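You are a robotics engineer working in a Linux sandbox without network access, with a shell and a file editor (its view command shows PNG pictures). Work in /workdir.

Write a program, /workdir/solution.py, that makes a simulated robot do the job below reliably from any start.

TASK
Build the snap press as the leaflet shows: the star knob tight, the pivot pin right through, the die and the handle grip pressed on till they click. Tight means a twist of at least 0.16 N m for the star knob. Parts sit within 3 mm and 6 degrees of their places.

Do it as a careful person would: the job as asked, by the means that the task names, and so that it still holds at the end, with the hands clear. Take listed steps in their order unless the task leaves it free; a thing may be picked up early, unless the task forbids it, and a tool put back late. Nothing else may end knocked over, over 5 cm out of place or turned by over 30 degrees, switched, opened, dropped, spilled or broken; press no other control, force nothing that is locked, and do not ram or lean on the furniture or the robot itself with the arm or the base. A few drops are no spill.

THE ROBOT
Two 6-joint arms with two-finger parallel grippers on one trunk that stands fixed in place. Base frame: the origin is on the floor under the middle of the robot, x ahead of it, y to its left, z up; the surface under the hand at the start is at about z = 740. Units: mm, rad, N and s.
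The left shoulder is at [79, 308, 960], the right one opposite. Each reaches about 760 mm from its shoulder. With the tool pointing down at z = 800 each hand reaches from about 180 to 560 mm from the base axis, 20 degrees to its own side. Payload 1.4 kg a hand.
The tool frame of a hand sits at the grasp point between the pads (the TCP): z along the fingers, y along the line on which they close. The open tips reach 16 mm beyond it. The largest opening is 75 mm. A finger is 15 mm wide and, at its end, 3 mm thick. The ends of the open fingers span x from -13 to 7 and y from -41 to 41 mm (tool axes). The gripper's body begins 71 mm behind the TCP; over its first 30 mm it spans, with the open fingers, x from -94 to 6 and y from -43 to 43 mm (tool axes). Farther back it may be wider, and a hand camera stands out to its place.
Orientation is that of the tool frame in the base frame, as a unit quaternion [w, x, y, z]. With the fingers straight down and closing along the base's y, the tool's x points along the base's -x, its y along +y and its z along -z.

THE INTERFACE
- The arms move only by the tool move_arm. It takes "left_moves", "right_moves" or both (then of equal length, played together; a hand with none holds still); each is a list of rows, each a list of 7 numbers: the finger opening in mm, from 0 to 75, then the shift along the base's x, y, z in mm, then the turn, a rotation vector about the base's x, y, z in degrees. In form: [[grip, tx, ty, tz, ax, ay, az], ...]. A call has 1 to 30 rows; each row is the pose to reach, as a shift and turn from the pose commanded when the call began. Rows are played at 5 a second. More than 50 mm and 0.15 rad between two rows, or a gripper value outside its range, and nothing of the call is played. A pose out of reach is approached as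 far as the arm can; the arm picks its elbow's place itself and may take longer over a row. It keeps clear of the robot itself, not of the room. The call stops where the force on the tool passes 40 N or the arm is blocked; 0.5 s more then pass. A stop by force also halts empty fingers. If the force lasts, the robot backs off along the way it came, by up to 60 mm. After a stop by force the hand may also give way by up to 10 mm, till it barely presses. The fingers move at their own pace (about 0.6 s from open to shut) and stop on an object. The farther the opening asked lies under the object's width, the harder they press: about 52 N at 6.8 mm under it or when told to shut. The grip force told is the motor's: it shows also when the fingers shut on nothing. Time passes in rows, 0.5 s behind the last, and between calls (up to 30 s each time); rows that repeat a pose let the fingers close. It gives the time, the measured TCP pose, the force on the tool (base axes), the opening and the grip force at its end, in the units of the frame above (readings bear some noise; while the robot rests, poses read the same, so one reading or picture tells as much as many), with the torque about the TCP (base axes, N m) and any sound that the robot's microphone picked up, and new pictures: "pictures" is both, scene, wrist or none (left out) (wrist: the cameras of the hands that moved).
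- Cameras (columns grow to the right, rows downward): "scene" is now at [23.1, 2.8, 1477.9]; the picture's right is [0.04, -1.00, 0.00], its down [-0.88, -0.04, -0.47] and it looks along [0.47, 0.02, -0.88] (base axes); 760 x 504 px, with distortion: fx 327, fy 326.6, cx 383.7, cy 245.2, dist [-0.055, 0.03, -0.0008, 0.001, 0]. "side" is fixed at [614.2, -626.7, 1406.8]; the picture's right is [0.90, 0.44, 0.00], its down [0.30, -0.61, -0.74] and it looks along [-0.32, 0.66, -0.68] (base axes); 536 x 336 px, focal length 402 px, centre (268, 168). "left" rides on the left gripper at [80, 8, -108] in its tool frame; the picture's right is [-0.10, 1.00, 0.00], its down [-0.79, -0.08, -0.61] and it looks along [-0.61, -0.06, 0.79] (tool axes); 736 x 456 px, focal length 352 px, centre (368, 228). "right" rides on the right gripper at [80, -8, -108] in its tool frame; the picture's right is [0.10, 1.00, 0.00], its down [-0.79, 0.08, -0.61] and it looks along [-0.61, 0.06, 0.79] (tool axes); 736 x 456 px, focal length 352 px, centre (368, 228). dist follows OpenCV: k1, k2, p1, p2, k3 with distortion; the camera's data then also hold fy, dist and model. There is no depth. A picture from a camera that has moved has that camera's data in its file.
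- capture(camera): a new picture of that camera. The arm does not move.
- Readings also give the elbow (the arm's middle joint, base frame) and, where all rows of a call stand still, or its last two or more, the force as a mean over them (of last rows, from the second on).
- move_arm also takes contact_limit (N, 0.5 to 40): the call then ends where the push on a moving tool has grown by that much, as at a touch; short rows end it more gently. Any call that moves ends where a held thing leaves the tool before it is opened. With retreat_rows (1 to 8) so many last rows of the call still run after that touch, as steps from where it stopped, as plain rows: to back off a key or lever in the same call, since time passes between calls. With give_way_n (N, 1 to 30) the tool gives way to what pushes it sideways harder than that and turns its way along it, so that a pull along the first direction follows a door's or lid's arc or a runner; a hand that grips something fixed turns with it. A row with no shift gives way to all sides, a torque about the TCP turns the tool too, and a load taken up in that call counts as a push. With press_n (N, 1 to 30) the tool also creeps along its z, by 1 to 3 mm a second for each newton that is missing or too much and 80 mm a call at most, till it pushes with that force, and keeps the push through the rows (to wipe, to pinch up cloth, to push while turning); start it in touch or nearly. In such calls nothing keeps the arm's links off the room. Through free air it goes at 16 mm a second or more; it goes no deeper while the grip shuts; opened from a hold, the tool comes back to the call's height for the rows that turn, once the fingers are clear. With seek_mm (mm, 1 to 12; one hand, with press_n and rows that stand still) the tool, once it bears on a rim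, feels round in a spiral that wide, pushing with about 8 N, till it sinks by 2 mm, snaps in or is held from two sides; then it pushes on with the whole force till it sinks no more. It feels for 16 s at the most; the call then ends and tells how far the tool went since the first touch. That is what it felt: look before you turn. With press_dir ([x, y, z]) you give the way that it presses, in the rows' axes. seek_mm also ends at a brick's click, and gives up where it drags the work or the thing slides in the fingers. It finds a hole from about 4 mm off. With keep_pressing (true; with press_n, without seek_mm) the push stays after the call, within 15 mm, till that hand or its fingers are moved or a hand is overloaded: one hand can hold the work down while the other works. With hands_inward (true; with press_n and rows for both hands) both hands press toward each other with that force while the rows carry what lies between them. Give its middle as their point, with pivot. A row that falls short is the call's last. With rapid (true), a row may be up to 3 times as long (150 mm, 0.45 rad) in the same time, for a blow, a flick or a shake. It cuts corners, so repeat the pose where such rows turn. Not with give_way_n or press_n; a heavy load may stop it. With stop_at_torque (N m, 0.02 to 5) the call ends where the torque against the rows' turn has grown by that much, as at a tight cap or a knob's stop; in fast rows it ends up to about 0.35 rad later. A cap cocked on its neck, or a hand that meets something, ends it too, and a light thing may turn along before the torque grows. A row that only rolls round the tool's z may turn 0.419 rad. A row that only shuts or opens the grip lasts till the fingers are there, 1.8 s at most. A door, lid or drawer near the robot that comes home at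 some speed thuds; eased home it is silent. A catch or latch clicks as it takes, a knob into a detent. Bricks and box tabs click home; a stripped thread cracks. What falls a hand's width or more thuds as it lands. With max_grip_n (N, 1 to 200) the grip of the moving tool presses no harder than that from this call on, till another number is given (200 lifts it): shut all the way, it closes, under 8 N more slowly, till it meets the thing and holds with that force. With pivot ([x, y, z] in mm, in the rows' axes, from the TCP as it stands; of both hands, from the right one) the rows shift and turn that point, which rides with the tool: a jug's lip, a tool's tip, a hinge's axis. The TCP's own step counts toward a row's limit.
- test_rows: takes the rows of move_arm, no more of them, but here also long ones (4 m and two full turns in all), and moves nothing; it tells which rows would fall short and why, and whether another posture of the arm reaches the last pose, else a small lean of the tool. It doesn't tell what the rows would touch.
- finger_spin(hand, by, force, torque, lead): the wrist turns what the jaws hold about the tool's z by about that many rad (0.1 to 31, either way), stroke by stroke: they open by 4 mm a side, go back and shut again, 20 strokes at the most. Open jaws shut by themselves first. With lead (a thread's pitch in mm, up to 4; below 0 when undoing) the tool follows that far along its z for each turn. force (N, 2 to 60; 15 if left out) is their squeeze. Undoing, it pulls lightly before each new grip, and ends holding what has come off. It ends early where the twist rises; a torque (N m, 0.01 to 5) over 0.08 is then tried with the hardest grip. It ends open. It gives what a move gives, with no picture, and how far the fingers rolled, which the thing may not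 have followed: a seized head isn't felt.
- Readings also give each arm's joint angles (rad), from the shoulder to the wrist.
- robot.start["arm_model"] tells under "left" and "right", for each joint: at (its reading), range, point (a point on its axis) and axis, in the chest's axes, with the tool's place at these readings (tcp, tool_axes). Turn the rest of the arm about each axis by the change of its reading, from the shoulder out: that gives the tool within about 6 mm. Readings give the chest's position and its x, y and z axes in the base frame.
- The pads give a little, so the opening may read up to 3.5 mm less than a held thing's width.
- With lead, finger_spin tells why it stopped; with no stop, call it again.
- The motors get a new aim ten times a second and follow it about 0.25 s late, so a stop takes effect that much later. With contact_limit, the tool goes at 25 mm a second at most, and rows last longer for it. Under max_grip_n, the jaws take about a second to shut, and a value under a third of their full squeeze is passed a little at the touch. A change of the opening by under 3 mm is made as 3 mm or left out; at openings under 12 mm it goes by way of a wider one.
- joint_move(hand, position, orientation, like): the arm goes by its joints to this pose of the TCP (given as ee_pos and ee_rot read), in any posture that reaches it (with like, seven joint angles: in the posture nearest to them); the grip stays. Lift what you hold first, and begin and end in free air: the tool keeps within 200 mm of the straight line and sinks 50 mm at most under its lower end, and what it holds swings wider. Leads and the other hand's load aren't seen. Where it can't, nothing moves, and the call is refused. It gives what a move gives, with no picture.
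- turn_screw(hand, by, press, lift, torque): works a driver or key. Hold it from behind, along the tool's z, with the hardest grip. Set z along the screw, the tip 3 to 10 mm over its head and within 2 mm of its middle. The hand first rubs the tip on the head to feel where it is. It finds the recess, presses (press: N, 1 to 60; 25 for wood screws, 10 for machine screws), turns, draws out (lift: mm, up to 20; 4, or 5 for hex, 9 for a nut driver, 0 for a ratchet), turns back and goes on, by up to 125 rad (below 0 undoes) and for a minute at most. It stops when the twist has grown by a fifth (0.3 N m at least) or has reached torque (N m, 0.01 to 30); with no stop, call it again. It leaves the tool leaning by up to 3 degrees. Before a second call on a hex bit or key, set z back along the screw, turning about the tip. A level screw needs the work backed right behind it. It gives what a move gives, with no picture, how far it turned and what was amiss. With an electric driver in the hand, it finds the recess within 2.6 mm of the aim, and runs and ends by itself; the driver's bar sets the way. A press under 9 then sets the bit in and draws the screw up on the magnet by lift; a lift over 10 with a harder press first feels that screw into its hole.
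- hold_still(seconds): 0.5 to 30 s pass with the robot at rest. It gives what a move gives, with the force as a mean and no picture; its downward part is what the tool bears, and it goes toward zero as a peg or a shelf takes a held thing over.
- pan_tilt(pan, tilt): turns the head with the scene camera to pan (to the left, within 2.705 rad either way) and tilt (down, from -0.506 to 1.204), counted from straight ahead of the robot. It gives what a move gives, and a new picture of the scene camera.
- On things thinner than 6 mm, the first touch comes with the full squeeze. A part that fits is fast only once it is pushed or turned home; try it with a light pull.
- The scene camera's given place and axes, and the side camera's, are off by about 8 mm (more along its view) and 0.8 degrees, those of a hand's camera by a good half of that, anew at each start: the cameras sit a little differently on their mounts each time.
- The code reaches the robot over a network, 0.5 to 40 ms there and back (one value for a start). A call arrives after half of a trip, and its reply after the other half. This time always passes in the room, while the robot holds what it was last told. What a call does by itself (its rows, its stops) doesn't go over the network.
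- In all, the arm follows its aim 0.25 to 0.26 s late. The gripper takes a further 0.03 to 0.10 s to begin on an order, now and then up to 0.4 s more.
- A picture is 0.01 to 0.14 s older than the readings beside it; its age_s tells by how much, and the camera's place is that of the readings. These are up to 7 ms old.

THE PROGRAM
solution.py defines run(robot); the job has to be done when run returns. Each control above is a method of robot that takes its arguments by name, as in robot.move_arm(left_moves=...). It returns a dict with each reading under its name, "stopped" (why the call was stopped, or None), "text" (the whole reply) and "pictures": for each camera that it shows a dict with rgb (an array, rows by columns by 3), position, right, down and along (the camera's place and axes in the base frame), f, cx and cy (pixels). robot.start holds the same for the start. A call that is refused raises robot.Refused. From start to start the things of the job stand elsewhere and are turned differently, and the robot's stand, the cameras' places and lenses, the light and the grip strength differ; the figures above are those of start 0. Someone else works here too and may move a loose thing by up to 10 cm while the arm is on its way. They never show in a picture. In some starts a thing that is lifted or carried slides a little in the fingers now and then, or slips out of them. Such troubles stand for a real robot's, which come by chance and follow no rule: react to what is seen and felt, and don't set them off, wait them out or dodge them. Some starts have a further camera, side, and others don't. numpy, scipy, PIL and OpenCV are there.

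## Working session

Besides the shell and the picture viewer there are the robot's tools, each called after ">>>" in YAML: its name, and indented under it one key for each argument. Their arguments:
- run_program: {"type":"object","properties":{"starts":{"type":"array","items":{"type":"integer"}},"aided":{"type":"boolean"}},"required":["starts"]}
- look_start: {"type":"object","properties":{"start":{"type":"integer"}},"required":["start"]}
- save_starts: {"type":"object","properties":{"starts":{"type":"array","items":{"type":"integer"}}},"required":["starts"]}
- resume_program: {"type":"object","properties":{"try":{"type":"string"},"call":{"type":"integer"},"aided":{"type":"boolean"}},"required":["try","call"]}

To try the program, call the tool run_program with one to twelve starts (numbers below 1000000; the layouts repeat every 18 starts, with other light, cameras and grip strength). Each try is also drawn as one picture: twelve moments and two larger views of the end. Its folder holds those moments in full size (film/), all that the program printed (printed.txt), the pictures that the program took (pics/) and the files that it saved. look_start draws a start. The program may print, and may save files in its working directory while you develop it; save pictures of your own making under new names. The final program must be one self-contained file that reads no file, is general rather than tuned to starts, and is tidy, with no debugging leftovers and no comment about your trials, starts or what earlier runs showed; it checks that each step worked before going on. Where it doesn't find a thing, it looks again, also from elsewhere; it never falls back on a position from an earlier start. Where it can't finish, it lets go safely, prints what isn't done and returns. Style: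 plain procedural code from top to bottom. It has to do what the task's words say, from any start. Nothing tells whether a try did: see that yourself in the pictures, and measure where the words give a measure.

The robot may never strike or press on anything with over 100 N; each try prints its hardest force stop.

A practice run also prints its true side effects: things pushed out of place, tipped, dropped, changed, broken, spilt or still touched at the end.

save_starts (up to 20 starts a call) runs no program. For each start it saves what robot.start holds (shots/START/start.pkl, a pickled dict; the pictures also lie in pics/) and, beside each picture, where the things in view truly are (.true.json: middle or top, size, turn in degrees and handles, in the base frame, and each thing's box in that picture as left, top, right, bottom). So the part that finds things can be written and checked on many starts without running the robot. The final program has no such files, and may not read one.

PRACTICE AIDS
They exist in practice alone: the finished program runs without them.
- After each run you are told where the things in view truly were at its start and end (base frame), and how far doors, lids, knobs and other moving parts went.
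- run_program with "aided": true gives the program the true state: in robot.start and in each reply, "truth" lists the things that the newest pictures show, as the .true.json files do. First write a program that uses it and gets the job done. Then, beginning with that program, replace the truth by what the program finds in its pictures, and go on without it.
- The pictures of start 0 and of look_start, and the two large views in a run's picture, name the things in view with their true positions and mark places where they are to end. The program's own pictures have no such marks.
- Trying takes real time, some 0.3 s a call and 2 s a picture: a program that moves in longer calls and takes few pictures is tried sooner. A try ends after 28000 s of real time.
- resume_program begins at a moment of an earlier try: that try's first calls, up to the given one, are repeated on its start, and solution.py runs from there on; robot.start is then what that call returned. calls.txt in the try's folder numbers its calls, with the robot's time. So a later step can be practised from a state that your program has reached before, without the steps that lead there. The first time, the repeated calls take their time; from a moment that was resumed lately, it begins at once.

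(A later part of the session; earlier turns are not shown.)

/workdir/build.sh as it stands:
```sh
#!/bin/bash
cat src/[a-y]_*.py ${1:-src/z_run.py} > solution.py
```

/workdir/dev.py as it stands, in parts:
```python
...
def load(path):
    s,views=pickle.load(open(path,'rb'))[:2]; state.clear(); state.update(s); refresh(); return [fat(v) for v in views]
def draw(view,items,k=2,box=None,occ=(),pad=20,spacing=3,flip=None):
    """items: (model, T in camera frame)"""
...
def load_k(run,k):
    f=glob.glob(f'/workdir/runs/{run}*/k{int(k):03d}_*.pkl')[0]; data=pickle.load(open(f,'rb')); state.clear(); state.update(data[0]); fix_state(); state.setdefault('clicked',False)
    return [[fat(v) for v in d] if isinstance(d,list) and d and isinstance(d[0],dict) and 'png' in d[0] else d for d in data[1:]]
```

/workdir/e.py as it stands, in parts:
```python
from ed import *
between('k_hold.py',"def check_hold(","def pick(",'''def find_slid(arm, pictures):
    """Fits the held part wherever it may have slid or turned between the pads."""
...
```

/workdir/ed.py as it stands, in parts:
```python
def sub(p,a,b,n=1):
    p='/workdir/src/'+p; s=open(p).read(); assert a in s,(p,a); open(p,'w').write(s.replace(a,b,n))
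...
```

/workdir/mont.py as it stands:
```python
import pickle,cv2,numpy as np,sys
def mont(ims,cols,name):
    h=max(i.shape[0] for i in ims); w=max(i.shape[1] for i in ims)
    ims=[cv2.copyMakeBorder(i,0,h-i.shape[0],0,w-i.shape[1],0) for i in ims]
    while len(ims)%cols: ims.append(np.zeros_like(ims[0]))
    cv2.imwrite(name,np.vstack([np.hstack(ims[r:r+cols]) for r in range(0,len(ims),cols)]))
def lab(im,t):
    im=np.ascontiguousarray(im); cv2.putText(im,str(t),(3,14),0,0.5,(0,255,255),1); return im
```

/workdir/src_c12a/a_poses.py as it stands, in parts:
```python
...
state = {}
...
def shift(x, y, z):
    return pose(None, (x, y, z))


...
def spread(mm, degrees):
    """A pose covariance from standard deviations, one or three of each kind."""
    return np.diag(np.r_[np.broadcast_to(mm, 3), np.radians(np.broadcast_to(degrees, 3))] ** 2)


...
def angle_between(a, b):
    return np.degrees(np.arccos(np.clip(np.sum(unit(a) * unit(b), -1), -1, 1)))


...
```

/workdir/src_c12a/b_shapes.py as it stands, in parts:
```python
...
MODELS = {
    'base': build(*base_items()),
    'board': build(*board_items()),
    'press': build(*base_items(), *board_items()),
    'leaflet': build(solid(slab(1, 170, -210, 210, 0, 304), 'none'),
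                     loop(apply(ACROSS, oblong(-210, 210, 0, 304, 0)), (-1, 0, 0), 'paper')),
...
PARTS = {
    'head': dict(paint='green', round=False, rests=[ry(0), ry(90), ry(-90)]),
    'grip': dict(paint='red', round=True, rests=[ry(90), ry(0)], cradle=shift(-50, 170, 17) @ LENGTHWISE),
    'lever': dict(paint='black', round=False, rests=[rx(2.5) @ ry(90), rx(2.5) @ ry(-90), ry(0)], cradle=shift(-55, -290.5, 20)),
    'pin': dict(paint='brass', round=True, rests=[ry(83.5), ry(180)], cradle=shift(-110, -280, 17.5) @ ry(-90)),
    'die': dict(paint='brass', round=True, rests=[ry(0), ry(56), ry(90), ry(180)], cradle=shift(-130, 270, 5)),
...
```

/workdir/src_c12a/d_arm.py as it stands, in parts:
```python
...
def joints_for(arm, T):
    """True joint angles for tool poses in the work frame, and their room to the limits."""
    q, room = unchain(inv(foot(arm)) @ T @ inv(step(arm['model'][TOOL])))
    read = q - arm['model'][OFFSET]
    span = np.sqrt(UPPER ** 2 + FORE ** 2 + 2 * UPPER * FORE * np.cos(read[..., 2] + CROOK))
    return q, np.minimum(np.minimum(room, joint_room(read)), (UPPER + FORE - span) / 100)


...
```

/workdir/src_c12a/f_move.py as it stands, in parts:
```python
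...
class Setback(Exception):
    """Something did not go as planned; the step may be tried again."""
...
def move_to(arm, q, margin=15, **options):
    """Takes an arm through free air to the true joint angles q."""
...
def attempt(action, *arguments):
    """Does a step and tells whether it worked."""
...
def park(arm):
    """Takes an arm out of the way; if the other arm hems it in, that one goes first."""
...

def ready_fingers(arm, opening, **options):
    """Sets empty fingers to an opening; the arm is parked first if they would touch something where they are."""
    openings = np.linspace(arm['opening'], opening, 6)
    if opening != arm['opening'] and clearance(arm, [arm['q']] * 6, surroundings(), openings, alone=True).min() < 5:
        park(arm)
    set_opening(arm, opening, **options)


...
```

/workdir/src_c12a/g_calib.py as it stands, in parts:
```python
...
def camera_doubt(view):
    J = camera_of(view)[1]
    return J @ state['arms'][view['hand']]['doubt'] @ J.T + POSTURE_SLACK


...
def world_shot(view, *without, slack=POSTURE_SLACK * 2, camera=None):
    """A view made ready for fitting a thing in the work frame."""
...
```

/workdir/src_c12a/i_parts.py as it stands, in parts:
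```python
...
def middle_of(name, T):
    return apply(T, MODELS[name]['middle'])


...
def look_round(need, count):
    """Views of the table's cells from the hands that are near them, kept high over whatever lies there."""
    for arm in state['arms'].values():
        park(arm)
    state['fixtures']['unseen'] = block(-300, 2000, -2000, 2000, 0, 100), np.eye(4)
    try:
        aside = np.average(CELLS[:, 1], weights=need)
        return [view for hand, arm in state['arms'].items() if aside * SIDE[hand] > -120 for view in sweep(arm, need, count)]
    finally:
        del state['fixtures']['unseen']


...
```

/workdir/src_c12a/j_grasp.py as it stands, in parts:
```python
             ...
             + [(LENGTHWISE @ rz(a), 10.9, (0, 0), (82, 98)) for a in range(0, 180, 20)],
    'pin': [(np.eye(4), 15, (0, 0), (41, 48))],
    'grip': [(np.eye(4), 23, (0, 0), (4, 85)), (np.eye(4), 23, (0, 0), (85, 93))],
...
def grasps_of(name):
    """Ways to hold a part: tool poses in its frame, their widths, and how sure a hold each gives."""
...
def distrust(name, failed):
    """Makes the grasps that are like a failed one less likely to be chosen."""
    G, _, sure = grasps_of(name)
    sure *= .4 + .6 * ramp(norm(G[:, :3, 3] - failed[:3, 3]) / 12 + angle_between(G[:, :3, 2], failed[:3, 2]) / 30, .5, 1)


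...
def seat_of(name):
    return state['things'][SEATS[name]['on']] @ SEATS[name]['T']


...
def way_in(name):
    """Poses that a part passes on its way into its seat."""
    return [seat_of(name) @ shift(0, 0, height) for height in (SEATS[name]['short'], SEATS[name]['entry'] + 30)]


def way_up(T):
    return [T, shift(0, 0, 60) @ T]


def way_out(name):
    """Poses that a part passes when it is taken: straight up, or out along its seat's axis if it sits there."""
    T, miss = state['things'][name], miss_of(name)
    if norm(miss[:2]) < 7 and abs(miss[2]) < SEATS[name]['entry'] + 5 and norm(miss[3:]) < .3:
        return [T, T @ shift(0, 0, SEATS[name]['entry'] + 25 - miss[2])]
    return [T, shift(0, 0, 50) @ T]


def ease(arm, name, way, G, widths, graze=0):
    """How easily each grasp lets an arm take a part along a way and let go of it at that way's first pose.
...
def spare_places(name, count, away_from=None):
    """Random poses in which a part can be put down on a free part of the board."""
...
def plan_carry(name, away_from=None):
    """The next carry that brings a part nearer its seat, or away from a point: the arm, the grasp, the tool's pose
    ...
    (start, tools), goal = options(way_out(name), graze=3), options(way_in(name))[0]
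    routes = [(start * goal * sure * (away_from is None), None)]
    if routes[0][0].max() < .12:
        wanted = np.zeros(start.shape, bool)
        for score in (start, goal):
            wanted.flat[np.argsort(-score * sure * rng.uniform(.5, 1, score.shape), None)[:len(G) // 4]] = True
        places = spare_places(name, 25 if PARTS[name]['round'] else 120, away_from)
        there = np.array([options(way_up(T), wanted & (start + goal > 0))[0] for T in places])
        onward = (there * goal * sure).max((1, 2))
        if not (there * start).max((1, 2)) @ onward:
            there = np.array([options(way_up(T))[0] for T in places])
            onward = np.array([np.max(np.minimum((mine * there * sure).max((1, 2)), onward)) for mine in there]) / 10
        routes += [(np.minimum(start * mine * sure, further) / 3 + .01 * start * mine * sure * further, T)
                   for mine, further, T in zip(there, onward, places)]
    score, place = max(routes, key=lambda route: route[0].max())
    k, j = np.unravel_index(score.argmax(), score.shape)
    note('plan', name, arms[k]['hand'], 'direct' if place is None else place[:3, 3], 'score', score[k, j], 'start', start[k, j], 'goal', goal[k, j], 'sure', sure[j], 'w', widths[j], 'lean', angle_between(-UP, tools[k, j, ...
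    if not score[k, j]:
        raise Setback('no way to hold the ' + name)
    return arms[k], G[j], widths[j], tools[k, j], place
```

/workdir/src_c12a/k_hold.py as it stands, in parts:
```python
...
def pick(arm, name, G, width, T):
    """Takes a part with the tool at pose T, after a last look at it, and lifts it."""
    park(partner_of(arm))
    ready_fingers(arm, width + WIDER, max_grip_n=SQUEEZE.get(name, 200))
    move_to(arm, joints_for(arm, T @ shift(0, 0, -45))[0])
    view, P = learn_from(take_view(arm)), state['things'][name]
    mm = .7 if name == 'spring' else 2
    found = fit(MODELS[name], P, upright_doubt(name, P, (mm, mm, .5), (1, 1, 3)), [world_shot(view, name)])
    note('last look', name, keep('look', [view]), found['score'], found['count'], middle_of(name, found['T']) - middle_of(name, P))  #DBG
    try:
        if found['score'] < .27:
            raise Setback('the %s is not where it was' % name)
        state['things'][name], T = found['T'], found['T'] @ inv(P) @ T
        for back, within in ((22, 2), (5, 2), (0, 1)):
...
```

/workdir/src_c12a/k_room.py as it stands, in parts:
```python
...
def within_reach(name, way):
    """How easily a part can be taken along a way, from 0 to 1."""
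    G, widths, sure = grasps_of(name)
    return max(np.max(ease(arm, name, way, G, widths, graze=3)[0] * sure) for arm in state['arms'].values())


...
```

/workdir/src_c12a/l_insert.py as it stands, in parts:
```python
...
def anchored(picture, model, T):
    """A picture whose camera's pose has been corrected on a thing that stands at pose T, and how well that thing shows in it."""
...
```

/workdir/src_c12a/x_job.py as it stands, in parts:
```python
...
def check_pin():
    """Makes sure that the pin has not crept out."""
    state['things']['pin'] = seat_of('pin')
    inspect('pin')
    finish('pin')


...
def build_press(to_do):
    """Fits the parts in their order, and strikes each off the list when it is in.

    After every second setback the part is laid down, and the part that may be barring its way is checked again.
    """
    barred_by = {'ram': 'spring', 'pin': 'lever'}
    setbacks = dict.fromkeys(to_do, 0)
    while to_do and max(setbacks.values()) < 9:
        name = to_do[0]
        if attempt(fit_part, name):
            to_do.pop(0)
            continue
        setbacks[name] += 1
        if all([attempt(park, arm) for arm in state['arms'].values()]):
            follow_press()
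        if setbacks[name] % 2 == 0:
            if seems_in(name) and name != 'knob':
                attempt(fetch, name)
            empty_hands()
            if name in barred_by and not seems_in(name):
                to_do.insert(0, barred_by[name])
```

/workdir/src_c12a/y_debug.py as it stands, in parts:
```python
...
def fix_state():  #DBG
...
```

```bash
cd /workdir && cp src_c12a/e_plan.py src/e_plan.py && python3 - <<'E'
from ed import *
sub('k_hold.py','''    move_to(arm, joints_for(arm, T @ shift(0, 0, -45))[0])
    view, P =''','''    if not attempt(move_to, arm, joints_for(arm, T @ shift(0, 0, -45))[0]):
        distrust(name, G)
        raise Setback('the %s has to be taken in another way' % name)
    view, P =''')
sub('x_job.py','''    state['things']['pin'] = seat_of('pin')
    inspect''','''    park_both()
    state['things']['pin'] = seat_of('pin')
    inspect''')
sub('x_job.py','''    for arm in state['arms'].values():
        park(arm)
    scene''','''    park_both()
    scene''')
sub('x_job.py','''        if all([attempt(park, arm) for arm in state['arms'].values()]):
''','''        if attempt(park_both):
''')
sub('z_run.py','''    for arm in state['arms'].values():
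        attempt(park, arm)
''','''    attempt(park_both)
''')
sub('i_parts.py','''    for arm in state['arms'].values():
        park(arm)
    state['fix''','''    park_both()
    state['fix''')
sub('f_move.py','''def ready_fingers(''','''def park_both():
    for arm in state['arms'].values():
        park(arm)


def ready_fingers(''')
sub('j_grasp.py','''            onward = np.array([np.max(np.minimum((mine * there * sure).max((1, 2)), onward)) for mine in there]) / 10
''','''            onward = (there * goal * sure).max((1, 2))
            onward = np.maximum(onward, [np.max(np.minimum((mine * there * sure).max((1, 2)), onward)) / 10 for mine in there])
''')
E
grep -n "'pin'" src/b_shapes.py; sed -n 1,214p src/b_shapes.py | grep -n -A12 "def pin\|pin_items" | head -40; grep FAIL /tmp/mc1.txt
```

```text
192:    'pin': turned_model('brass', [(1.8, 0), (3.7, 3.5), (3.7, 36.5)], [(7.5, 36.5), (7.5, 49.2), (6.7, 50)]),
199:         'ram': (0, 0, 52, .15), 'lever': (0, 40, 0, .17), 'pin': (0, 0, 33, .03), 'grip': (0, 0, 52, .03)}
207:    'pin': dict(paint='brass', round=True, rests=[ry(83.5), ry(180)], cradle=shift(-110, -280, 17.5) @ ry(-90)),
214:POINTED = ('die', 'ram', 'pin')        # parts that are not to be stood on their lower end
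6 045_start103 [485.  56.] pin rest 1 [ 66. 271.  25.] reach 0.16 ['FAIL'] 31
14 045_start118 [476. 156.] pin rest 1 [ -8. 223.  25.] reach 0.16 ['FAIL'] 116
22 047_start112 [489.  -5.] pin rest 1 [-170.  168.   25.] reach 0.16 ['FAIL'] 51
24 046_start108 [449. -61.] die rest 3 [106. 186.   3.] reach 0.16 ['FAIL'] 37
30 046_start136 [493. 160.] pin rest 1 [-16. 260.  25.] reach 0.16 ['FAIL'] 40
45 039_start91 [432.   1.] lever rest 1 [-82. 322.   8.] reach 0.61 ['FAIL'] 26
54 045_start105 [578.  49.] pin rest 1 [ 86. 118.  25.] reach 0.05 ['FAIL'] 19
62 046_start114 [500. 166.] pin rest 1 [-77. 150.  25.] reach 0.16 ['FAIL'] 35
70 047_start112 [489.  -5.] pin rest 1 [ 75. -58.  25.] reach 0.11 ['FAIL'] 30
77 046_start136 [493. 160.] lever rest 1 [-166.  -55.    9.] reach 0.67 ['FAIL'] 17
102 047_start110 [486.  86.] pin rest 1 [ 52. 312.  25.] reach 0.16 ['FAIL'] 33
110 039_start93 [482.   8.] pin rest 1 [-199. -334.   16.] reach 0.16 ['FAIL'] 29
118 046_start120 [500.  48.] pin rest 1 [-148.  298.   25.] reach 0.16 ['FAIL'] 32
125 039_start91 [432.   1.] lever rest 1 [-74. 158.   9.] reach 0.52 ['FAIL'] 23
126 045_start103 [485.  56.] pin rest 1 [-59.  64.  25.] reach 0.10 ['FAIL'] 40
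134 047_start112 [489.  -5.] pin rest 1 [ 66. -93.  25.] reach 0.12 ['FAIL'] 34
150 045_start106 [496.  49.] pin rest 1 [-166.  -27.   25.] reach 0.16 ['FAIL'] 41
152 046_start136 [493. 160.] die rest 3 [  0. -97.  28.] reach 0.18 ['FAIL'] 55
160 047_start111 [482.  23.] die rest 3 [-204.  263.    3.] reach 0.23 ['FAIL'] 53
169 047_start110 [486.  86.] head rest 2 [  15. -217.   19.] reach 0.65 ['FAIL'] 10
176 047_start112 [489.  -5.] die rest 3 [ 86. 222.  12.] reach 0.16 ['FAIL'] 38
181 039_start91 [432.   1.] lever rest 1 [ 74. 119.   8.] reach 0.42 ['FAIL'] 23
182 045_start106 [496.  49.] pin rest 1 [-24.  30.  41.] reach 0.05 ['FAIL'] 43
186 039_start90 [426. -34.] knob rest 4 [ -5. -11.  28.] reach 0.00 ['FAIL'] 43
190 047_start113 [531. 120.] pin rest 1 [-148. -110.   25.] reach 0.16 ['FAIL'] 31
198 046_start114 [500. 166.] pin rest 1 [ -5. 236.  25.] reach 0.16 ['FAIL'] 37
206 045_start117 [540.  58.] pin rest 0 [ 76. -39.   6.] reach 0.00 ['FAIL'] 28
230 045_start118 [476. 156.] pin rest 1 [-130. -171.   25.] reach 0.16 ['FAIL'] 29
238 046_start108 [449. -61.] pin rest 1 [ 82. 195.  25.] reach 0.16 ['FAIL'] 44
241 039_start90 [426. -34.] head rest 2 [  81. -308.   19.] reach 0.65 ['FAIL'] 15
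256 046_start114 [500. 166.] die rest 3 [-64. 317.  12.] reach 0.23 ['FAIL'] 29
261 045_start105 [578.  49.] lever rest 0 [10. 72. 24.] reach 0.07 ['FAIL'] 11
278 039_start91 [432.   1.] pin rest 1 [-157.  300.   25.] reach 0.16 ['FAIL'] 32
286 045_start106 [496.  49.] pin rest 1 [-102.  216.   25.] reach 0.16 ['FAIL'] 29
299 045_start106 [496.  49.] spring rest 0 [ -9. -22.  26.] reach 0.00 ['FAIL'] 33
302 046_start124 [492.  37.] pin rest 1 [-182.  126.   25.] reach 0.16 ['FAIL'] 32
310 047_start111 [482.  23.] pin rest 0 [-44. 289.   6.] reach 0.00 ['FAIL'] 25
```

```bash
cd /workdir && sed -n 75,214p src/b_shapes.py
```

```text
    """A model: the edges of solids and loops, the solids themselves, and points all over them."""
    edges, solids, skin, first = [], [], [], 0
    for item in items:
        paint = PAINTS.index(item['paint'])
        if 'normal' in item:
            (ends, normals, kind), owner = loop_edges(item), -1
        else:
            hull = ConvexHull(item['V'])
            (ends, normals, kind), owner = hull_edges(hull, item['creases']), len(solids)
            solids.append(body(hull, paint))
            skin += [item['V'][ends[:, 0]] * t + item['V'][ends[:, 1]] * (1 - t) for t in np.linspace(0, 1, 12)]
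        edges.append((item['V'], ends + first, normals, kind, np.full(len(ends), owner), np.full(len(ends), paint)))
        first += len(item['V'])
    model = dict(zip(('V', 'ends', 'normals', 'kind', 'owner', 'paint'), map(np.concatenate, zip(*edges))))
    skin = np.vstack(skin)
    model['skin'] = skin[np.unique((skin / 11).round(), axis=0, return_index=True)[1]]
    model['solids'] = solids
    model['middle'] = (model['V'].max(0) + model['V'].min(0)) / 2
    return model


ACROSS = ry(90) @ rz(90)      # takes x, y, z to y, z, x
LENGTHWISE = rx(-90)          # takes z to y
BOARD = (-190, 90, -330, 330)
PLATE = (-42, 42, -100, 105)
TABLE_Z, PLATE_Z = -9, 16.2


def base_items(T=np.eye(4)):
    """The base of the press, standing upright at pose T."""
    post = np.vstack([oblong(-w, w, -60 - w, w - 60, z) for w, z in ((11, 85), (11, 110), (9.15, 113.2))])
    items = [solid(slab(*PLATE, 0, PLATE_Z, 13.7, 3.8, 3.2), 'green'),
             solid(slab(-19, 19, -79, -41, 12, 85, 3.8, 3.6), 'green'),
             solid(post, 'steel', True),
             solid(lathe([(3.9, 113.2), (3.9, 128.5), (2.6, 130)], 0, -60), 'steel'),
             solid(lathe([(17, PLATE_Z), (17, 29.3)], 0, 40), 'steel', True),
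             loop(ring(5.9, 29.3, 0, 40), UP, 'hole'),
             loop(apply(ACROSS, oblong(-75.2, -44.8, 45.3, 64, -19)), -T[:3, 0], 'any')]
    return [dict(item, V=apply(T, item['V'])) for item in items]


def board_items():
    """The board that the press stands on, with its holders and cradles."""
    rim = oblong(*BOARD, 0)
    rim = np.vstack([np.linspace(rim[k], rim[(k + 1) % 4], 12, endpoint=False) for k in range(4)])
    blocks = [(13.4, 46.6, 183.4, 216.6, 0, 30), (-144.6, -115.4, 255.4, 284.6, 0, 16), (-65, -35, 185, 255, 0, 12),
              (-65.5, -44.5, -285, -245, 0, 14), (-61.5, -48.5, -295, -235, 0, 8),
              (-141.8, -118.2, -287.3, -272.7, 0, 16), (-158.5, -147.5, -284, -276, 0, 10.5)]
    return [loop(rim, UP, 'board'), *[solid(slab(*size), 'wood') for size in blocks],
            loop(oblong(21.2, 38.8, 191.2, 208.8, 30), UP, 'hole'),
            loop(oblong(-136.8, -123.2, 263.2, 276.8, 16), UP, 'hole')]


def head_model():
    items = [solid(slab(-19, 19, -22, 120, 0, 30, 6.4, 1.2), 'green'),
             solid(slab(-7.7, 7.7, 48, 76, 28, 61), 'green', True),
             solid(lathe([(10.4, 30), (10.4, 34)], 0, 100), 'steel'),
             loop(ring(8.4, 34, 0, 100), UP, 'hole'),
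             loop(ring(8.4, 0, 0, 100), -UP, 'hole'),
             loop(oblong(-11.4, 11.4, -11.4, 11.4, 30), UP, 'hole'),
             loop(oblong(-11.4, 11.4, -11.4, 11.4, 0), -UP, 'hole')]
    for s in (-1, 1):
        items += [solid(slab(*sorted((6.75 * s, 15 * s)), 48, 76, 28, 87, 1.5, 1.2), 'green'),
                  loop(apply(ACROSS, ring(4.1, 15 * s, 62, 73)), (s, 0, 0), 'hole'),
                  loop(apply(ACROSS, ring(4.1, 6.75 * s, 62, 73)), (-s, 0, 0), 'hole')]
    return build(*items)


def knob_model():
    a = np.radians((np.arange(6)[:, None] * 60 + [-7, 7]).ravel())
    lobes = [np.c_[r * np.cos(a), r * np.sin(a), np.full(12, z)] for r, z in ((16, 6), (17, 8), (17, 20), (15.6, 23))]
    return build(solid(np.vstack(lobes), 'black'), solid(lathe([(13.2, 0), (13.2, 6)]), 'steel'),
                 loop(ring(7, 23), UP, 'any'), loop(ring(4, 23), UP, 'hole'), loop(ring(4, 0), -UP, 'hole'))


def lever_model():
    return build(
        solid(apply(ACROSS, slab(-13.6, 58.5, -12, 12, -5.7, 5.7, 4)), 'black'),
        solid(apply(LENGTHWISE, lathe([(5.4, 58.5), (5.4, 70.6)])), 'steel'),
        solid(apply(LENGTHWISE, lathe([(9, 70.6), (9, 75.6)])), 'steel'),
        solid(apply(LENGTHWISE, lathe([(5.45, 75.6), (5.45, 116.4), (3.7, 120.4)])), 'steel'),
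        *[loop(apply(ACROSS, ring(4.15, 5.7 * s)), (s, 0, 0), 'any') for s in (-1, 1)])


def turned_model(paint, *profiles, loops=()):
    return build(*[solid(lathe(profile), paint) for profile in profiles], *loops)


# A finger in sections: z, front and back x, and outer and inner y beyond the pad's face.
FINGER = np.array([[13.8, 5, -5.5, 2.3, 0], [5, 4.4, -14, 4.8, 0], [-6, 4, -24, 6.6, 0], [-20, 5, -36, 10.5, 1],
                   [-38, 5, -55, 18.2, 2.7], [-52, 4, -90, 25, 3]])


@functools.lru_cache(None)
def fingers(opening):
    items = [solid(slab(-94, 4, -70, 70, -110, -62), 'none')]
    for s in (-1, 1):
        cuts = [[[front, inner, z], [front, outer, z], [back, inner + min(3, .8 * outer), z], [back, inner, z]]
                for z, front, back, outer, inner in FINGER]
        cuts = (np.array(cuts) + [0, opening / 2, 0]) * [1, s, 1]
        items += [solid(np.vstack(cuts[k:k + 2]), 'finger') for k in range(len(cuts) - 1)]
    return build(*items)


# Each part goes on along its own -z.
MODELS = {
    'base': build(*base_items()),
    'board': build(*board_items()),
    'press': build(*base_items(), *board_items()),
    'leaflet': build(solid(slab(1, 170, -210, 210, 0, 304), 'none'),
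                     loop(apply(ACROSS, oblong(-210, 210, 0, 304, 0)), (-1, 0, 0), 'paper')),
    'die': turned_model('brass', [(2.8, 0), (5.6, 4.4), (5.6, 11)], [(11, 11), (11, 23), (10, 24)]),
    'head': head_model(),
    'knob': knob_model(),
    'spring': turned_model('coil', [(13, 0), (14, 1.2), (14, 18.8), (13, 20)]),
    'ram': turned_model('steel', [(5.8, 0), (8.1, 4.5), (8.1, 80)], [(14.5, 80), (14.5, 89), (13.5, 90)]),
    'lever': lever_model(),
    'pin': turned_model('brass', [(1.8, 0), (3.7, 3.5), (3.7, 36.5)], [(7.5, 36.5), (7.5, 49.2), (6.7, 50)]),
    'grip': turned_model('red', [(11.2, 0), (12.1, 1), (12.1, 5), (11.5, 11)],
                         [(11.5, 11), (12.1, 50), (12.1, 65), (11.7, 86), (10.9, 93.5), (7.6, 99.6)],
                         loops=[loop(ring(6.8, 0), -UP, 'hole')]),
}
# Where the weight of each part acts, and its mass in kg.
LOADS = {'die': (0, 0, 15, .04), 'head': (0, 53, 24, .42), 'knob': (0, 0, 12, .03), 'spring': (0, 0, 10, .02),
         'ram': (0, 0, 52, .15), 'lever': (0, 40, 0, .17), 'pin': (0, 0, 33, .03), 'grip': (0, 0, 52, .03)}
NO_LOAD = np.zeros(4)

# A part's main paint, whether it is round about its z, how it can rest, and where its cradle holds it.
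PARTS = {
    'head': dict(paint='green', round=False, rests=[ry(0), ry(90), ry(-90)]),
    'grip': dict(paint='red', round=True, rests=[ry(90), ry(0)], cradle=shift(-50, 170, 17) @ LENGTHWISE),
    'lever': dict(paint='black', round=False, rests=[rx(2.5) @ ry(90), rx(2.5) @ ry(-90), ry(0)], cradle=shift(-55, -290.5, 20)),
    'pin': dict(paint='brass', round=True, rests=[ry(83.5), ry(180)], cradle=shift(-110, -280, 17.5) @ ry(-90)),
    'die': dict(paint='brass', round=True, rests=[ry(0), ry(56), ry(90), ry(180)], cradle=shift(-130, 270, 5)),
    'ram': dict(paint='steel', round=True, rests=[ry(0), ry(85.2), ry(180)], cradle=shift(30, 200, 0)),
    'spring': dict(paint='coil', round=True, rests=[ry(0), ry(90)]),
    'knob': dict(paint='black', round=True, rests=[ry(0), rz(30), ry(90), ry(90) @ rz(30), ry(180)]),
}
SQUAT = ('die', 'knob', 'spring')      # parts whose outline changes little when they tip over
POINTED = ('die', 'ram', 'pin')        # parts that are not to be stood on their lower end
```

```bash
cd /workdir && python3 - <<'E'
from ed import *
sub('j_grasp.py',"""'pin': [(np.eye(4), 15, (0, 0), (41, 48))],""","""'pin': [(np.eye(4), 15, (0, 0), (41, 48)), (np.eye(4), 7.4, (0, 0), (10, 28))],""")
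E
cat > t60.py <<'E'
from dev import *
import dev,sys,time,io,contextlib
np.set_printoptions(precision=2,suppress=True,linewidth=200)
for case in sys.argv[1:]:
    s,name=pickle.load(open('/tmp/mc_1_%s.pkl'%case,'rb')); state.clear(); state.update(s); fix_state()
    out=[]; t=time.time(); T=state['things'][name]
    with contextlib.redirect_stdout(io.StringIO()):
        w=within_reach(name,way_out(name))
        for k in range(6):
            try: arm,G,wd,tool,place=plan_carry(name)
            except Setback as e: out.append('FAIL'); break
            out.append(arm['hand'][0]+str(wd))
            if place is None: break
            state['things'][name]=place
        else: out.append('LOOP')
    print(case,name,middle_of(name,T).round(),T[2,:3].round(2),'reach %.2f'%w,out,round(time.time()-t),flush=True)
E
ls /tmp/mc_* | head -3; export OMP_NUM_THREADS=1 OPENBLAS_NUM_THREADS=1; (python3 t60.py 6 22 30 62 24 152 160 > /tmp/a1.txt 2>&1 &  python3 t60.py 45 77 125 181 169 241 176 256 > /tmp/a2.txt 2>&1; wait); cat /tmp/a1.txt /tmp/a2.txt
```

```text
/tmp/mc_1_102.pkl
/tmp/mc_1_106.pkl
/tmp/mc_1_110.pkl
6 pin [ 66. 271.  25.] [-0.  0. -1.] reach 0.98 ['l15.0', 'l15.0'] 69
22 pin [-170.  168.   25.] [-0.  0. -1.] reach 0.98 ['l15.0', 'l15.0'] 64
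30 pin [-16. 260.  25.] [-0.  0. -1.] reach 0.98 ['FAIL'] 67
62 pin [-77. 150.  25.] [-0.  0. -1.] reach 0.98 ['l7.4', 'l15.0', 'l15.0'] 88
24 die [106. 186.   3.] [-0.  0. -1.] reach 0.14 ['FAIL'] 32
152 die [  0. -97.  28.] [-0.  0. -1.] reach 0.16 ['l22.0', 'l22.0', 'l22.0'] 13
160 die [-204.  263.    3.] [-0.  0. -1.] reach 0.22 ['FAIL'] 35
45 lever [-82. 322.   8.] [1.   0.04 0.  ] reach 0.69 ['FAIL'] 25
77 lever [-166.  -55.    9.] [1.   0.04 0.  ] reach 0.75 ['r24.0', 'l10.9', 'l11.4'] 24
125 lever [-74. 158.   9.] [1.   0.04 0.  ] reach 0.57 ['FAIL'] 21
181 lever [ 74. 119.   8.] [1.   0.04 0.  ] reach 0.31 ['FAIL'] 22
169 head [  15. -217.   19.] [1. 0. 0.] reach 0.70 ['FAIL'] 12
241 head [  81. -308.   19.] [1. 0. 0.] reach 0.70 ['FAIL'] 15
176 die [ 86. 222.  12.] [-0.  0. -1.] reach 0.18 ['FAIL'] 30
256 die [-64. 317.  12.] [-0.  0. -1.] reach 0.23 ['l22.0', 'l22.0', 'l22.0'] 40
```

```bash
cd /workdir && cat > t61.py <<'E'
from dev import *
import dev,sys,time,io,contextlib
np.set_printoptions(precision=2,suppress=True,linewidth=200)
for case in sys.argv[1:]:
    s,name=pickle.load(open('/tmp/mc_1_%s.pkl'%case,'rb')); state.clear(); state.update(s); fix_state()
    G,widths,sure=grasps_of(name); arms=list(state['arms'].values())
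    def options(way,graze=0): return np.array([ease(a,name,way,G,widths,graze)[0] for a in arms])
    start,goal=options(way_out(name),3),options(way_in(name))
    T=state['things'][name]
    print(case,name,len(G),'start',(start>0).sum(1),'goal',(goal>0).sum(1),'T',T[:3,:3].round(2).tolist())
    places=spare_places(name,400)
    there=np.array([options(way_up(P)) for P in places])
    kind=np.array([np.argmin([angle_between(P[2,:3],r[2,:3]) for r in PARTS[name]['rests']]) for P in places])
    a=(there*start).max((1,2))>0; b=(there*goal).max((1,2))>0
    link=np.einsum('aij,bij->ab',there>0,there>0)
    print(' places',len(places),np.bincount(kind),'from start',np.bincount(kind[a],minlength=3),'to goal',np.bincount(kind[b],minlength=3),'both',(a&b).sum())
    cur=a
    for lv in range(4):
        cur=link[cur].any(0); print('  level',lv+2,np.bincount(kind[cur],minlength=3),(cur&b).sum())
E
export OMP_NUM_THREADS=1 OPENBLAS_NUM_THREADS=1; (python3 t61.py 169 241 > /tmp/a1.txt 2>&1 &  python3 t61.py 45 125 > /tmp/a2.txt 2>&1; wait); cat /tmp/a1.txt /tmp/a2.txt
```

```text
169 head 3036 start [ 0 84] goal [750 304] T [[-0.0, 0.37, 0.93], [-0.0, -0.93, 0.37], [1.0, 0.0, 0.0]]
 places 118 [94 14 10] from start [0 0 4] to goal [85 10  0] both 0
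  level 2 [16  0  8] 8
  level 3 [94  0  9] 85
  level 4 [94  8 10] 93
  level 5 [94 14 10] 95
241 head 3036 start [  0 119] goal [320 645] T [[-0.0, 0.84, 0.54], [-0.0, -0.54, 0.84], [1.0, 0.0, 0.0]]
 places 146 [124  13   9] from start [0 0 9] to goal [122   7   0] both 0
  level 2 [0 0 9] 0
  level 3 [0 0 9] 0
  level 4 [0 0 9] 0
  level 5 [0 0 9] 0
45 lever 2969 start [88  0] goal [388 104] T [[-0.04, 0.8, 0.59], [0.03, -0.59, 0.8], [1.0, 0.04, 0.0]]
 places 400 [130 120 150] from start [ 0 35  0] to goal [55  0 90] both 0
  level 2 [  0 120   9] 1
  level 3 [  0 120 136] 82
  level 4 [  4 120 150] 90
  level 5 [126 120 150] 141
125 lever 2969 start [27  4] goal [388 104] T [[-0.04, 0.99, -0.13], [-0.01, 0.13, 0.99], [1.0, 0.04, 0.0]]
 places 400 [130 121 149] from start [ 0 64  0] to goal [56  0 86] both 0
  level 2 [  0 121   5] 1
  level 3 [  3 121 141] 79
  level 4 [114 121 149] 135
  level 5 [130 121 149] 142
```

```bash
cd /workdir && python3 - <<'E'
from ed import *
sub('j_grasp.py','''            onward = (there * goal * sure).max((1, 2))
            onward = np.maximum(onward, [np.max(np.minimum((mine * there * sure).max((1, 2)), onward)) / 10 for mine in there])
''','''            onward = (there * goal * sure).max((1, 2))
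            between = np.array([(mine * there * sure).max((1, 2)) for mine in there])
            for _ in range(2):
                onward = np.maximum(onward, np.minimum(between, onward).max(1) / 10)
''')
E
./n.sh 049_start116 | grep -E "knob|anchor|watch|SETBACK|eased" | sed -n '/plan knob/,/DONE knob/p' | cut -c1-200 | head -120
```

```text
[131 68] plan knob left direct score 0.99 start 1.0 goal 1.0 sure 0.99 w 31.0 lean 43.51 best [1. 1.] [1. 1.]
[135 68] last look knob k031@202 0.64 92 [-0.19 -0.19 0.26]
[141 69] hold knob k032@209 w 31.6 score 0.43 85 [-0.5 0.1 -0.5 -0.2 0.1 0.2] F [0.2 0.2 -3.]
[142 69] hold knob k033@211 w 31.6 score 0.5 84 [-0.9 0.1 0.1 -0. 0.4 0.1] F [-2.3 -0.5 -1.2]
[144 71] watch [-107.68 -87.9 -66.25] own [-28.91 133.77 41.02] 1017
[150 71] hold knob k034@221 w 31.6 score 0.49 74 [-0.9 0.1 0.1 -0. 0.4 0.1] F [-3.1 2. -2.2]
[150 71] anchor left 0.0 0 [0. 0. 0. 0. 0. 0.]
[150 71] anchor right 0.35 196 [7.3 5.8 1.9 1.9 -1.4 0.8]
[150 71] measure knob k035@222 0.41 [72, 90] [0.51 0.36] by [-1.7 1. -0.5 -0. 1. 0.3] seat [-0.3 -2.3 39. -1. -0.3 -0.] sd [0.5 0.79 0.56]
[153 71] hold knob k036@226 w 31.6 score 0.44 67 [-0.9 0.1 0.1 -0. 1.2 0.1] F [-1.5 0.2 -0.3]
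[153 71] anchor left 0.0 0 [0. 0. 0. 0. 0. 0.]
[153 71] anchor right 0.34 199 [7.1 5.8 2. 1.9 -1.3 0.8]
[153 71] measure knob k037@227 0.38 [68, 102] [0.47 0.34] by [-0.6 0.6 -0.6 -0.2 0. 0.1] seat [0.1 -0.1 36.3 0. -0.3 0.] sd [0.49 0.78 0.53]
[159 71] hold knob k038@234 w 31.6 score 0.4 48 [-0.7 0.2 -0.2 0.1 1.5 0.] F [2. -1.7 -0.2]
[159 71] anchor left 0.17 8 [0.2 0. 0. 0. -0. 0.]
[159 71] anchor right 0.32 201 [6.6 5.2 2.2 2. -1.5 0.6]
[159 71] measure knob k039@235 0.37 [48, 101] [0.43 0.36] by [0.4 -1. -0.1 -0.6 -0.4 -0.] seat [1.5 0.2 25.5 0.6 -0.5 0.] sd [0.51 0.76 0.46]
[159 71] hold knob k040@236 w 31.6 score 0.4 48 [-0.7 0.2 -0.2 0.1 1.6 0.] F [2. -1.7 -0.2]
[161 73] watch [-119.32 67.34 -70.82] own [-109.09 -86.99 -70.57] 1054
[161 73] anchor left 0.18 8 [0.2 0. 0. 0. -0. 0.]
[161 73] anchor right 0.32 203 [6.6 5.2 2.2 2. -1.5 0.6]
[161 73] anchor right 0.38 210 [8.3 -1.9 -1.2 -1.1 -0.1 -0.8]
[161 75] measure knob k041@241 0.47 [51, 96, 84] [0.17 0.53 0.59] by [0.6 0.7 5.7 2.1 -0.3 0.2] seat [0.6 0.7 31. 0.3 1.7 0.] sd [0.36 0.38 0.32]
[214 75] eased [-5.5 -3. 16. -0.5 0.5 -0.3] [1.18 2.37 9.5]
[214 75] hold knob k042@295 w 31.3 score 0.27 27 [3.2 0.7 0.8 0.1 0. 0.1] F [-2.6 0.5 9.5]
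[214 75] anchor left 0.18 16 [-0.8 -0. -0. 0. 0. -0.1]
[214 75] anchor right 0.38 205 [8.5 -1.9 -1.3 -1. -0.1 -0.5]
[214 76] measure knob k043@296 0.41 [23, 68] [0.34 0.46] by [1.9 0.2 5.9 -0.2 -2.9 -0.3] seat [3.7 -2.7 21.9 2.5 -0.1 0.] sd [0.61 0.49 0.54]
[217 77] hold knob k044@300 w 31.3 score 0.4 45 [0. 0. 0. 0. -0. 0.] F [4.8 -0.1 1.5]
[217 77] anchor left 0.14 7 [0. 0. -0. 0. -0. 0.]
[217 77] anchor right 0.38 210 [8.3 -1.8 -1.1 -1. -0.1 -0.4]
[217 78] measure knob k045@301 0.38 [15, 72] [0.13 0.46] by [5.5 -0.7 -16.9 -0.4 8.8 0.1] seat [7.1 -4.7 24.6 -3.3 -2.4 -0.] sd [0.69 0.51 0.51]
[218 78] SETBACK the cameras do not show the knob in the hand k046@302
[220 78] anchor None 0.75 221 [0.1 -0.1 -0.1 0. 0. 0.]
[220 79] put down knob [-136.27 159.67 16.87] 1.0 0
[221 79] hold knob k048@307 w 31.3 score 0.6 85 [-0. 0. 0. -0. -0. 0.] F [-1.8 -0. 1.4]
[257 80] eased [1.4 -1.3 27.6 0.3 -0.3 0.5] [-0.9 0.8 0.5]
[258 80] SETBACK something is in the way of the knob k049@344
[259 80] anchor None 0.76 221 [0.1 -0.1 -0.1 0. 0. 0.]
[259 80] put down knob [-132.39 -20.85 0.] 0.87 0
[260 81] hold knob k051@348 w 31.3 score 0.43 84 [0.1 -0.2 -0.1 -0.1 -0.1 0.2] F [-2.4 2.1 1.8]
[287 81] eased [1.5 -0.8 1.4 -0.1 -0.2 0.2] [0.6 -0.3 -0.5]
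[290 84] plan knob left direct score 0.99 start 1.0 goal 1.0 sure 0.99 w 31.0 lean 43.37 best [1. 1.] [1. 1.]
[292 85] last look knob k052@382 0.57 92 [-0.36 0.4 0.14]
[298 85] hold knob k053@389 w 32.0 score 0.49 84 [-0.2 -0.1 -0.7 -0.2 1. 0.1] F [1.8 -2.5 -0.5]
[299 85] hold knob k054@391 w 32.0 score 0.5 85 [-0.7 0.1 0.1 -0. 1.4 0.] F [-1.6 1.1 -0.1]
[301 86] watch [-117.42 50.36 -62.48] own [-29.27 135. 40.65] 987
[305 86] hold knob k055@399 w 32.0 score 0.46 61 [-0.8 0. 0. -0. 2.4 0.1] F [0.2 -0.6 -0.3]
[305 86] anchor left 0.0 0 [0. 0. 0. 0. 0. 0.]
[305 86] anchor right 0.41 115 [7.9 -2.8 -2.8 -1.3 -0.1 0.]
[305 87] measure knob k056@400 0.32 [60, 90] [0.48 0.23] by [0.2 1.6 1.1 0.6 -1.6 -0.4] seat [-1.6 -0.3 37.2 1.3 1.3 -0.] sd [0.6 0.64 0.54]
[307 87] hold knob k057@403 w 32.0 score 0.46 55 [-0.8 0.1 0.1 0. 2.4 -0.] F [7.2 -3.1 -0.2]
[307 87] anchor left 0.0 0 [0. 0. 0. 0. 0. 0.]
[307 87] anchor right 0.4 117 [7.9 -2.8 -2.7 -1.3 -0.1 -0.]
[307 89] measure knob k058@404 0.35 [55, 89] [0.49 0.28] by [-1.1 0.7 0.4 -0. 0.3 -0.1] seat [-0.4 -1.1 36.8 0. -0.2 0.] sd [0.58 0.65 0.52]
[309 89] hold knob k059@407 w 32.0 score 0.57 28 [-0.8 0.1 0.1 0.1 0.7 -0.] F [3.6 -0.8 0.2]
[309 89] anchor left 0.07 6 [0.7 0.1 0. -0. -0. 0.1]
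[309 89] anchor right 0.43 116 [7.9 -2.9 -2.9 -1.4 -0.1 -0.]
[309 90] measure knob k060@408 0.43 [41, 85] [0.3 0.51] by [-0.5 -1.4 5.8 -0. -1.2 0.3] seat [1.3 -1.3 30.9 1.1 0.2 -0.] sd [0.57 0.47 0.47]
[314 91] hold knob k061@414 w 32.0 score 0.62 28 [-0. 0. 0. -0. -0. -0.] F [0.3 0.1 -0.3]
[314 91] anchor left 0.17 12 [0.3 0. 0. 0. -0.1 0.]
[314 91] anchor right 0.43 113 [8.1 -3. -3. -1.4 0.1 -0.]
[314 92] measure knob k062@415 0.43 [25, 75] [0.15 0.54] by [2.6 0.8 11. -0.1 -3.1 -0.5] seat [-1.3 0.9 29.1 0.4 0. 0.] sd [0.58 0.5 0.54]
[317 92] hold knob k063@419 w 32.0 score 0.55 23 [-0. 0. 0. 0. -0. 0.] F [-2.3 -0.8 -0.2]
[317 92] anchor left 0.37 7 [2.8 0.4 0.1 0. -0.1 0.2]
[317 92] anchor right 0.43 114 [8.1 -3.1 -3.1 -1.5 0.1 -0.]
[317 93] measure knob k064@420 0.46 [21, 91] [0.22 0.54] by [4.2 0.9 6.7 -0. -3.8 -0.] seat [-0.5 -0.1 20.3 -1. -0.1 -0.] sd [0.65 0.5 0.51]
[322 94] hold knob k065@426 w 31.6 score 0.52 22 [0. 0. 0. -0. 0. 0.] F [-0.8 0.2 -1.]
[322 94] anchor left 0.1 13 [0. -0. 0. 0. 0. -0.]
[322 94] anchor right 0.43 111 [7.5 -2.7 -2.8 -1.6 -0.2 0.]
[322 95] measure knob k066@427 0.49 [20, 90] [0.25 0.56] by [6.3 1.4 6.4 -0.1 -0.7 -0.6] seat [-1.1 1.8 23.9 0.3 0.1 0.] sd [0.53 0.46 0.43]
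[322 96] hold knob k067@428 w 31.6 score 0.55 16 [0. 0. -0. -0. 0. 0.] F [-0.8 0.2 -1.]
[325 97] watch [-66.68 -111.1 108.67] own [-117.97 53.92 -59.19] 1046
[325 97] anchor left 0.23 8 [2.6 0.2 0.1 -0. -0.1 0.2]
[325 97] anchor right 0.43 112 [7.5 -2.8 -2.8 -1.6 -0.2 0.]
[325 97] anchor right 0.56 169 [1.5 0.6 1.7 0.2 -0.4 -0.1]
[325 99] measure knob k068@434 0.38 [27, 99, 98] [0.62 0.26 0.46] by [6.6 -0.2 1.9 -0.1 3.5 -0.4] seat [0.6 0.6 20. -2.9 -0.9 0.] sd [0.34 0.31 0.32]
[336 99] eased [0. 0.9 8.5 0.2 -0.4 -0.1] [1.73 3.91 -1.8]
[336 99] hold knob k069@446 w 31.6 score 0.47 30 [-0.2 0.4 2.3 -0. 0.1 0.1] F [-4.2 0.8 -1.8]
[336 99] anchor left 0.27 17 [2.5 -0.1 0.4 -0.1 -0.1 0.2]
[336 99] anchor right 0.57 154 [1.7 0.4 1.4 0.2 -0.4 -0.1]
[336 99] measure knob k070@447 0.45 [28, 96] [0.56 0.44] by [-1. -0.4 -0. 0.3 0.5 -0.2] seat [-0.3 -1.1 8.5 -0.2 0.5 0.] sd [0.62 0.64 0.64]
[339 99] anchor left 0.12 12 [2.1 0.3 0.1 0. -0.1 0.2]
[339 100] anchor right 0.56 152 [1.7 0.5 1.4 0.2 -0.4 -0.1]
[339 100] measure knob k071@452 0.47 [28, 133] [0.51 0.48] by [0.1 0.7 -0.4 0.6 0.2 -0.4] seat [-0.6 -1.4 8.6 -0.6 0.9 0.] sd [0.59 0.58 0.63]
[494 103] watch [-158.97 -52.38 -7.22] own [-384.9 348.23 233.15] 988
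[497 104] watch [42.34 -145.73 126.44] own [-159.79 -50.9 -6.47] 601
[497 104] anchor left 0.7 175 [-0.4 -0.6 -0.3 -0. 0.2 -0.2]
[497 104] anchor right 0.46 65 [2.4 -1.7 2.2 0.2 -0.5 -0.2]
[497 104] measure knob k072@615 0.58 [89, 104] [0.67 0.53] by [-0. 0. 0.2 0.4 -0.6 2.6] seat [-0. 0. 0.2 0.4 -0.6 -0.] sd [0.53 0.38 0.42]
[497 104] DONE knob k073@615 [-0. 0. 0.2 0.3 -0.6 -0.] False
```

```bash
cd /workdir && cat > t62.py <<'E'
from dev import *
import dev,sys
np.set_printoptions(precision=1,suppress=True,linewidth=200)
ims=[]
for run,k,i in [('049_start116',41,1),('049_start116',60,1)]:
    views,T0,T1=load_k(run,k); v=views[i]
    p=world_shot(v,'base',slack=camera_doubt(v)*2+spread(1,.2)); a=anchored(p,MODELS['base'],state['things']['base'])
    for q in (p,a):
        ims.append(draw(v,[(MODELS[n],q['look']@state['things'][n]) for n in ('base','head','knob','die')],k=1))
cv2.imwrite('v/a.png',np.vstack([np.hstack(ims[:2]),np.hstack(ims[2:])]))
E
python3 t62.py
```

```text
   anchor right 0.32 203 [ 6.6  5.2  2.2  2.  -1.5  0.6]
   anchor right 0.43 116 [ 7.9 -2.9 -2.9 -1.4 -0.1 -0. ]
```

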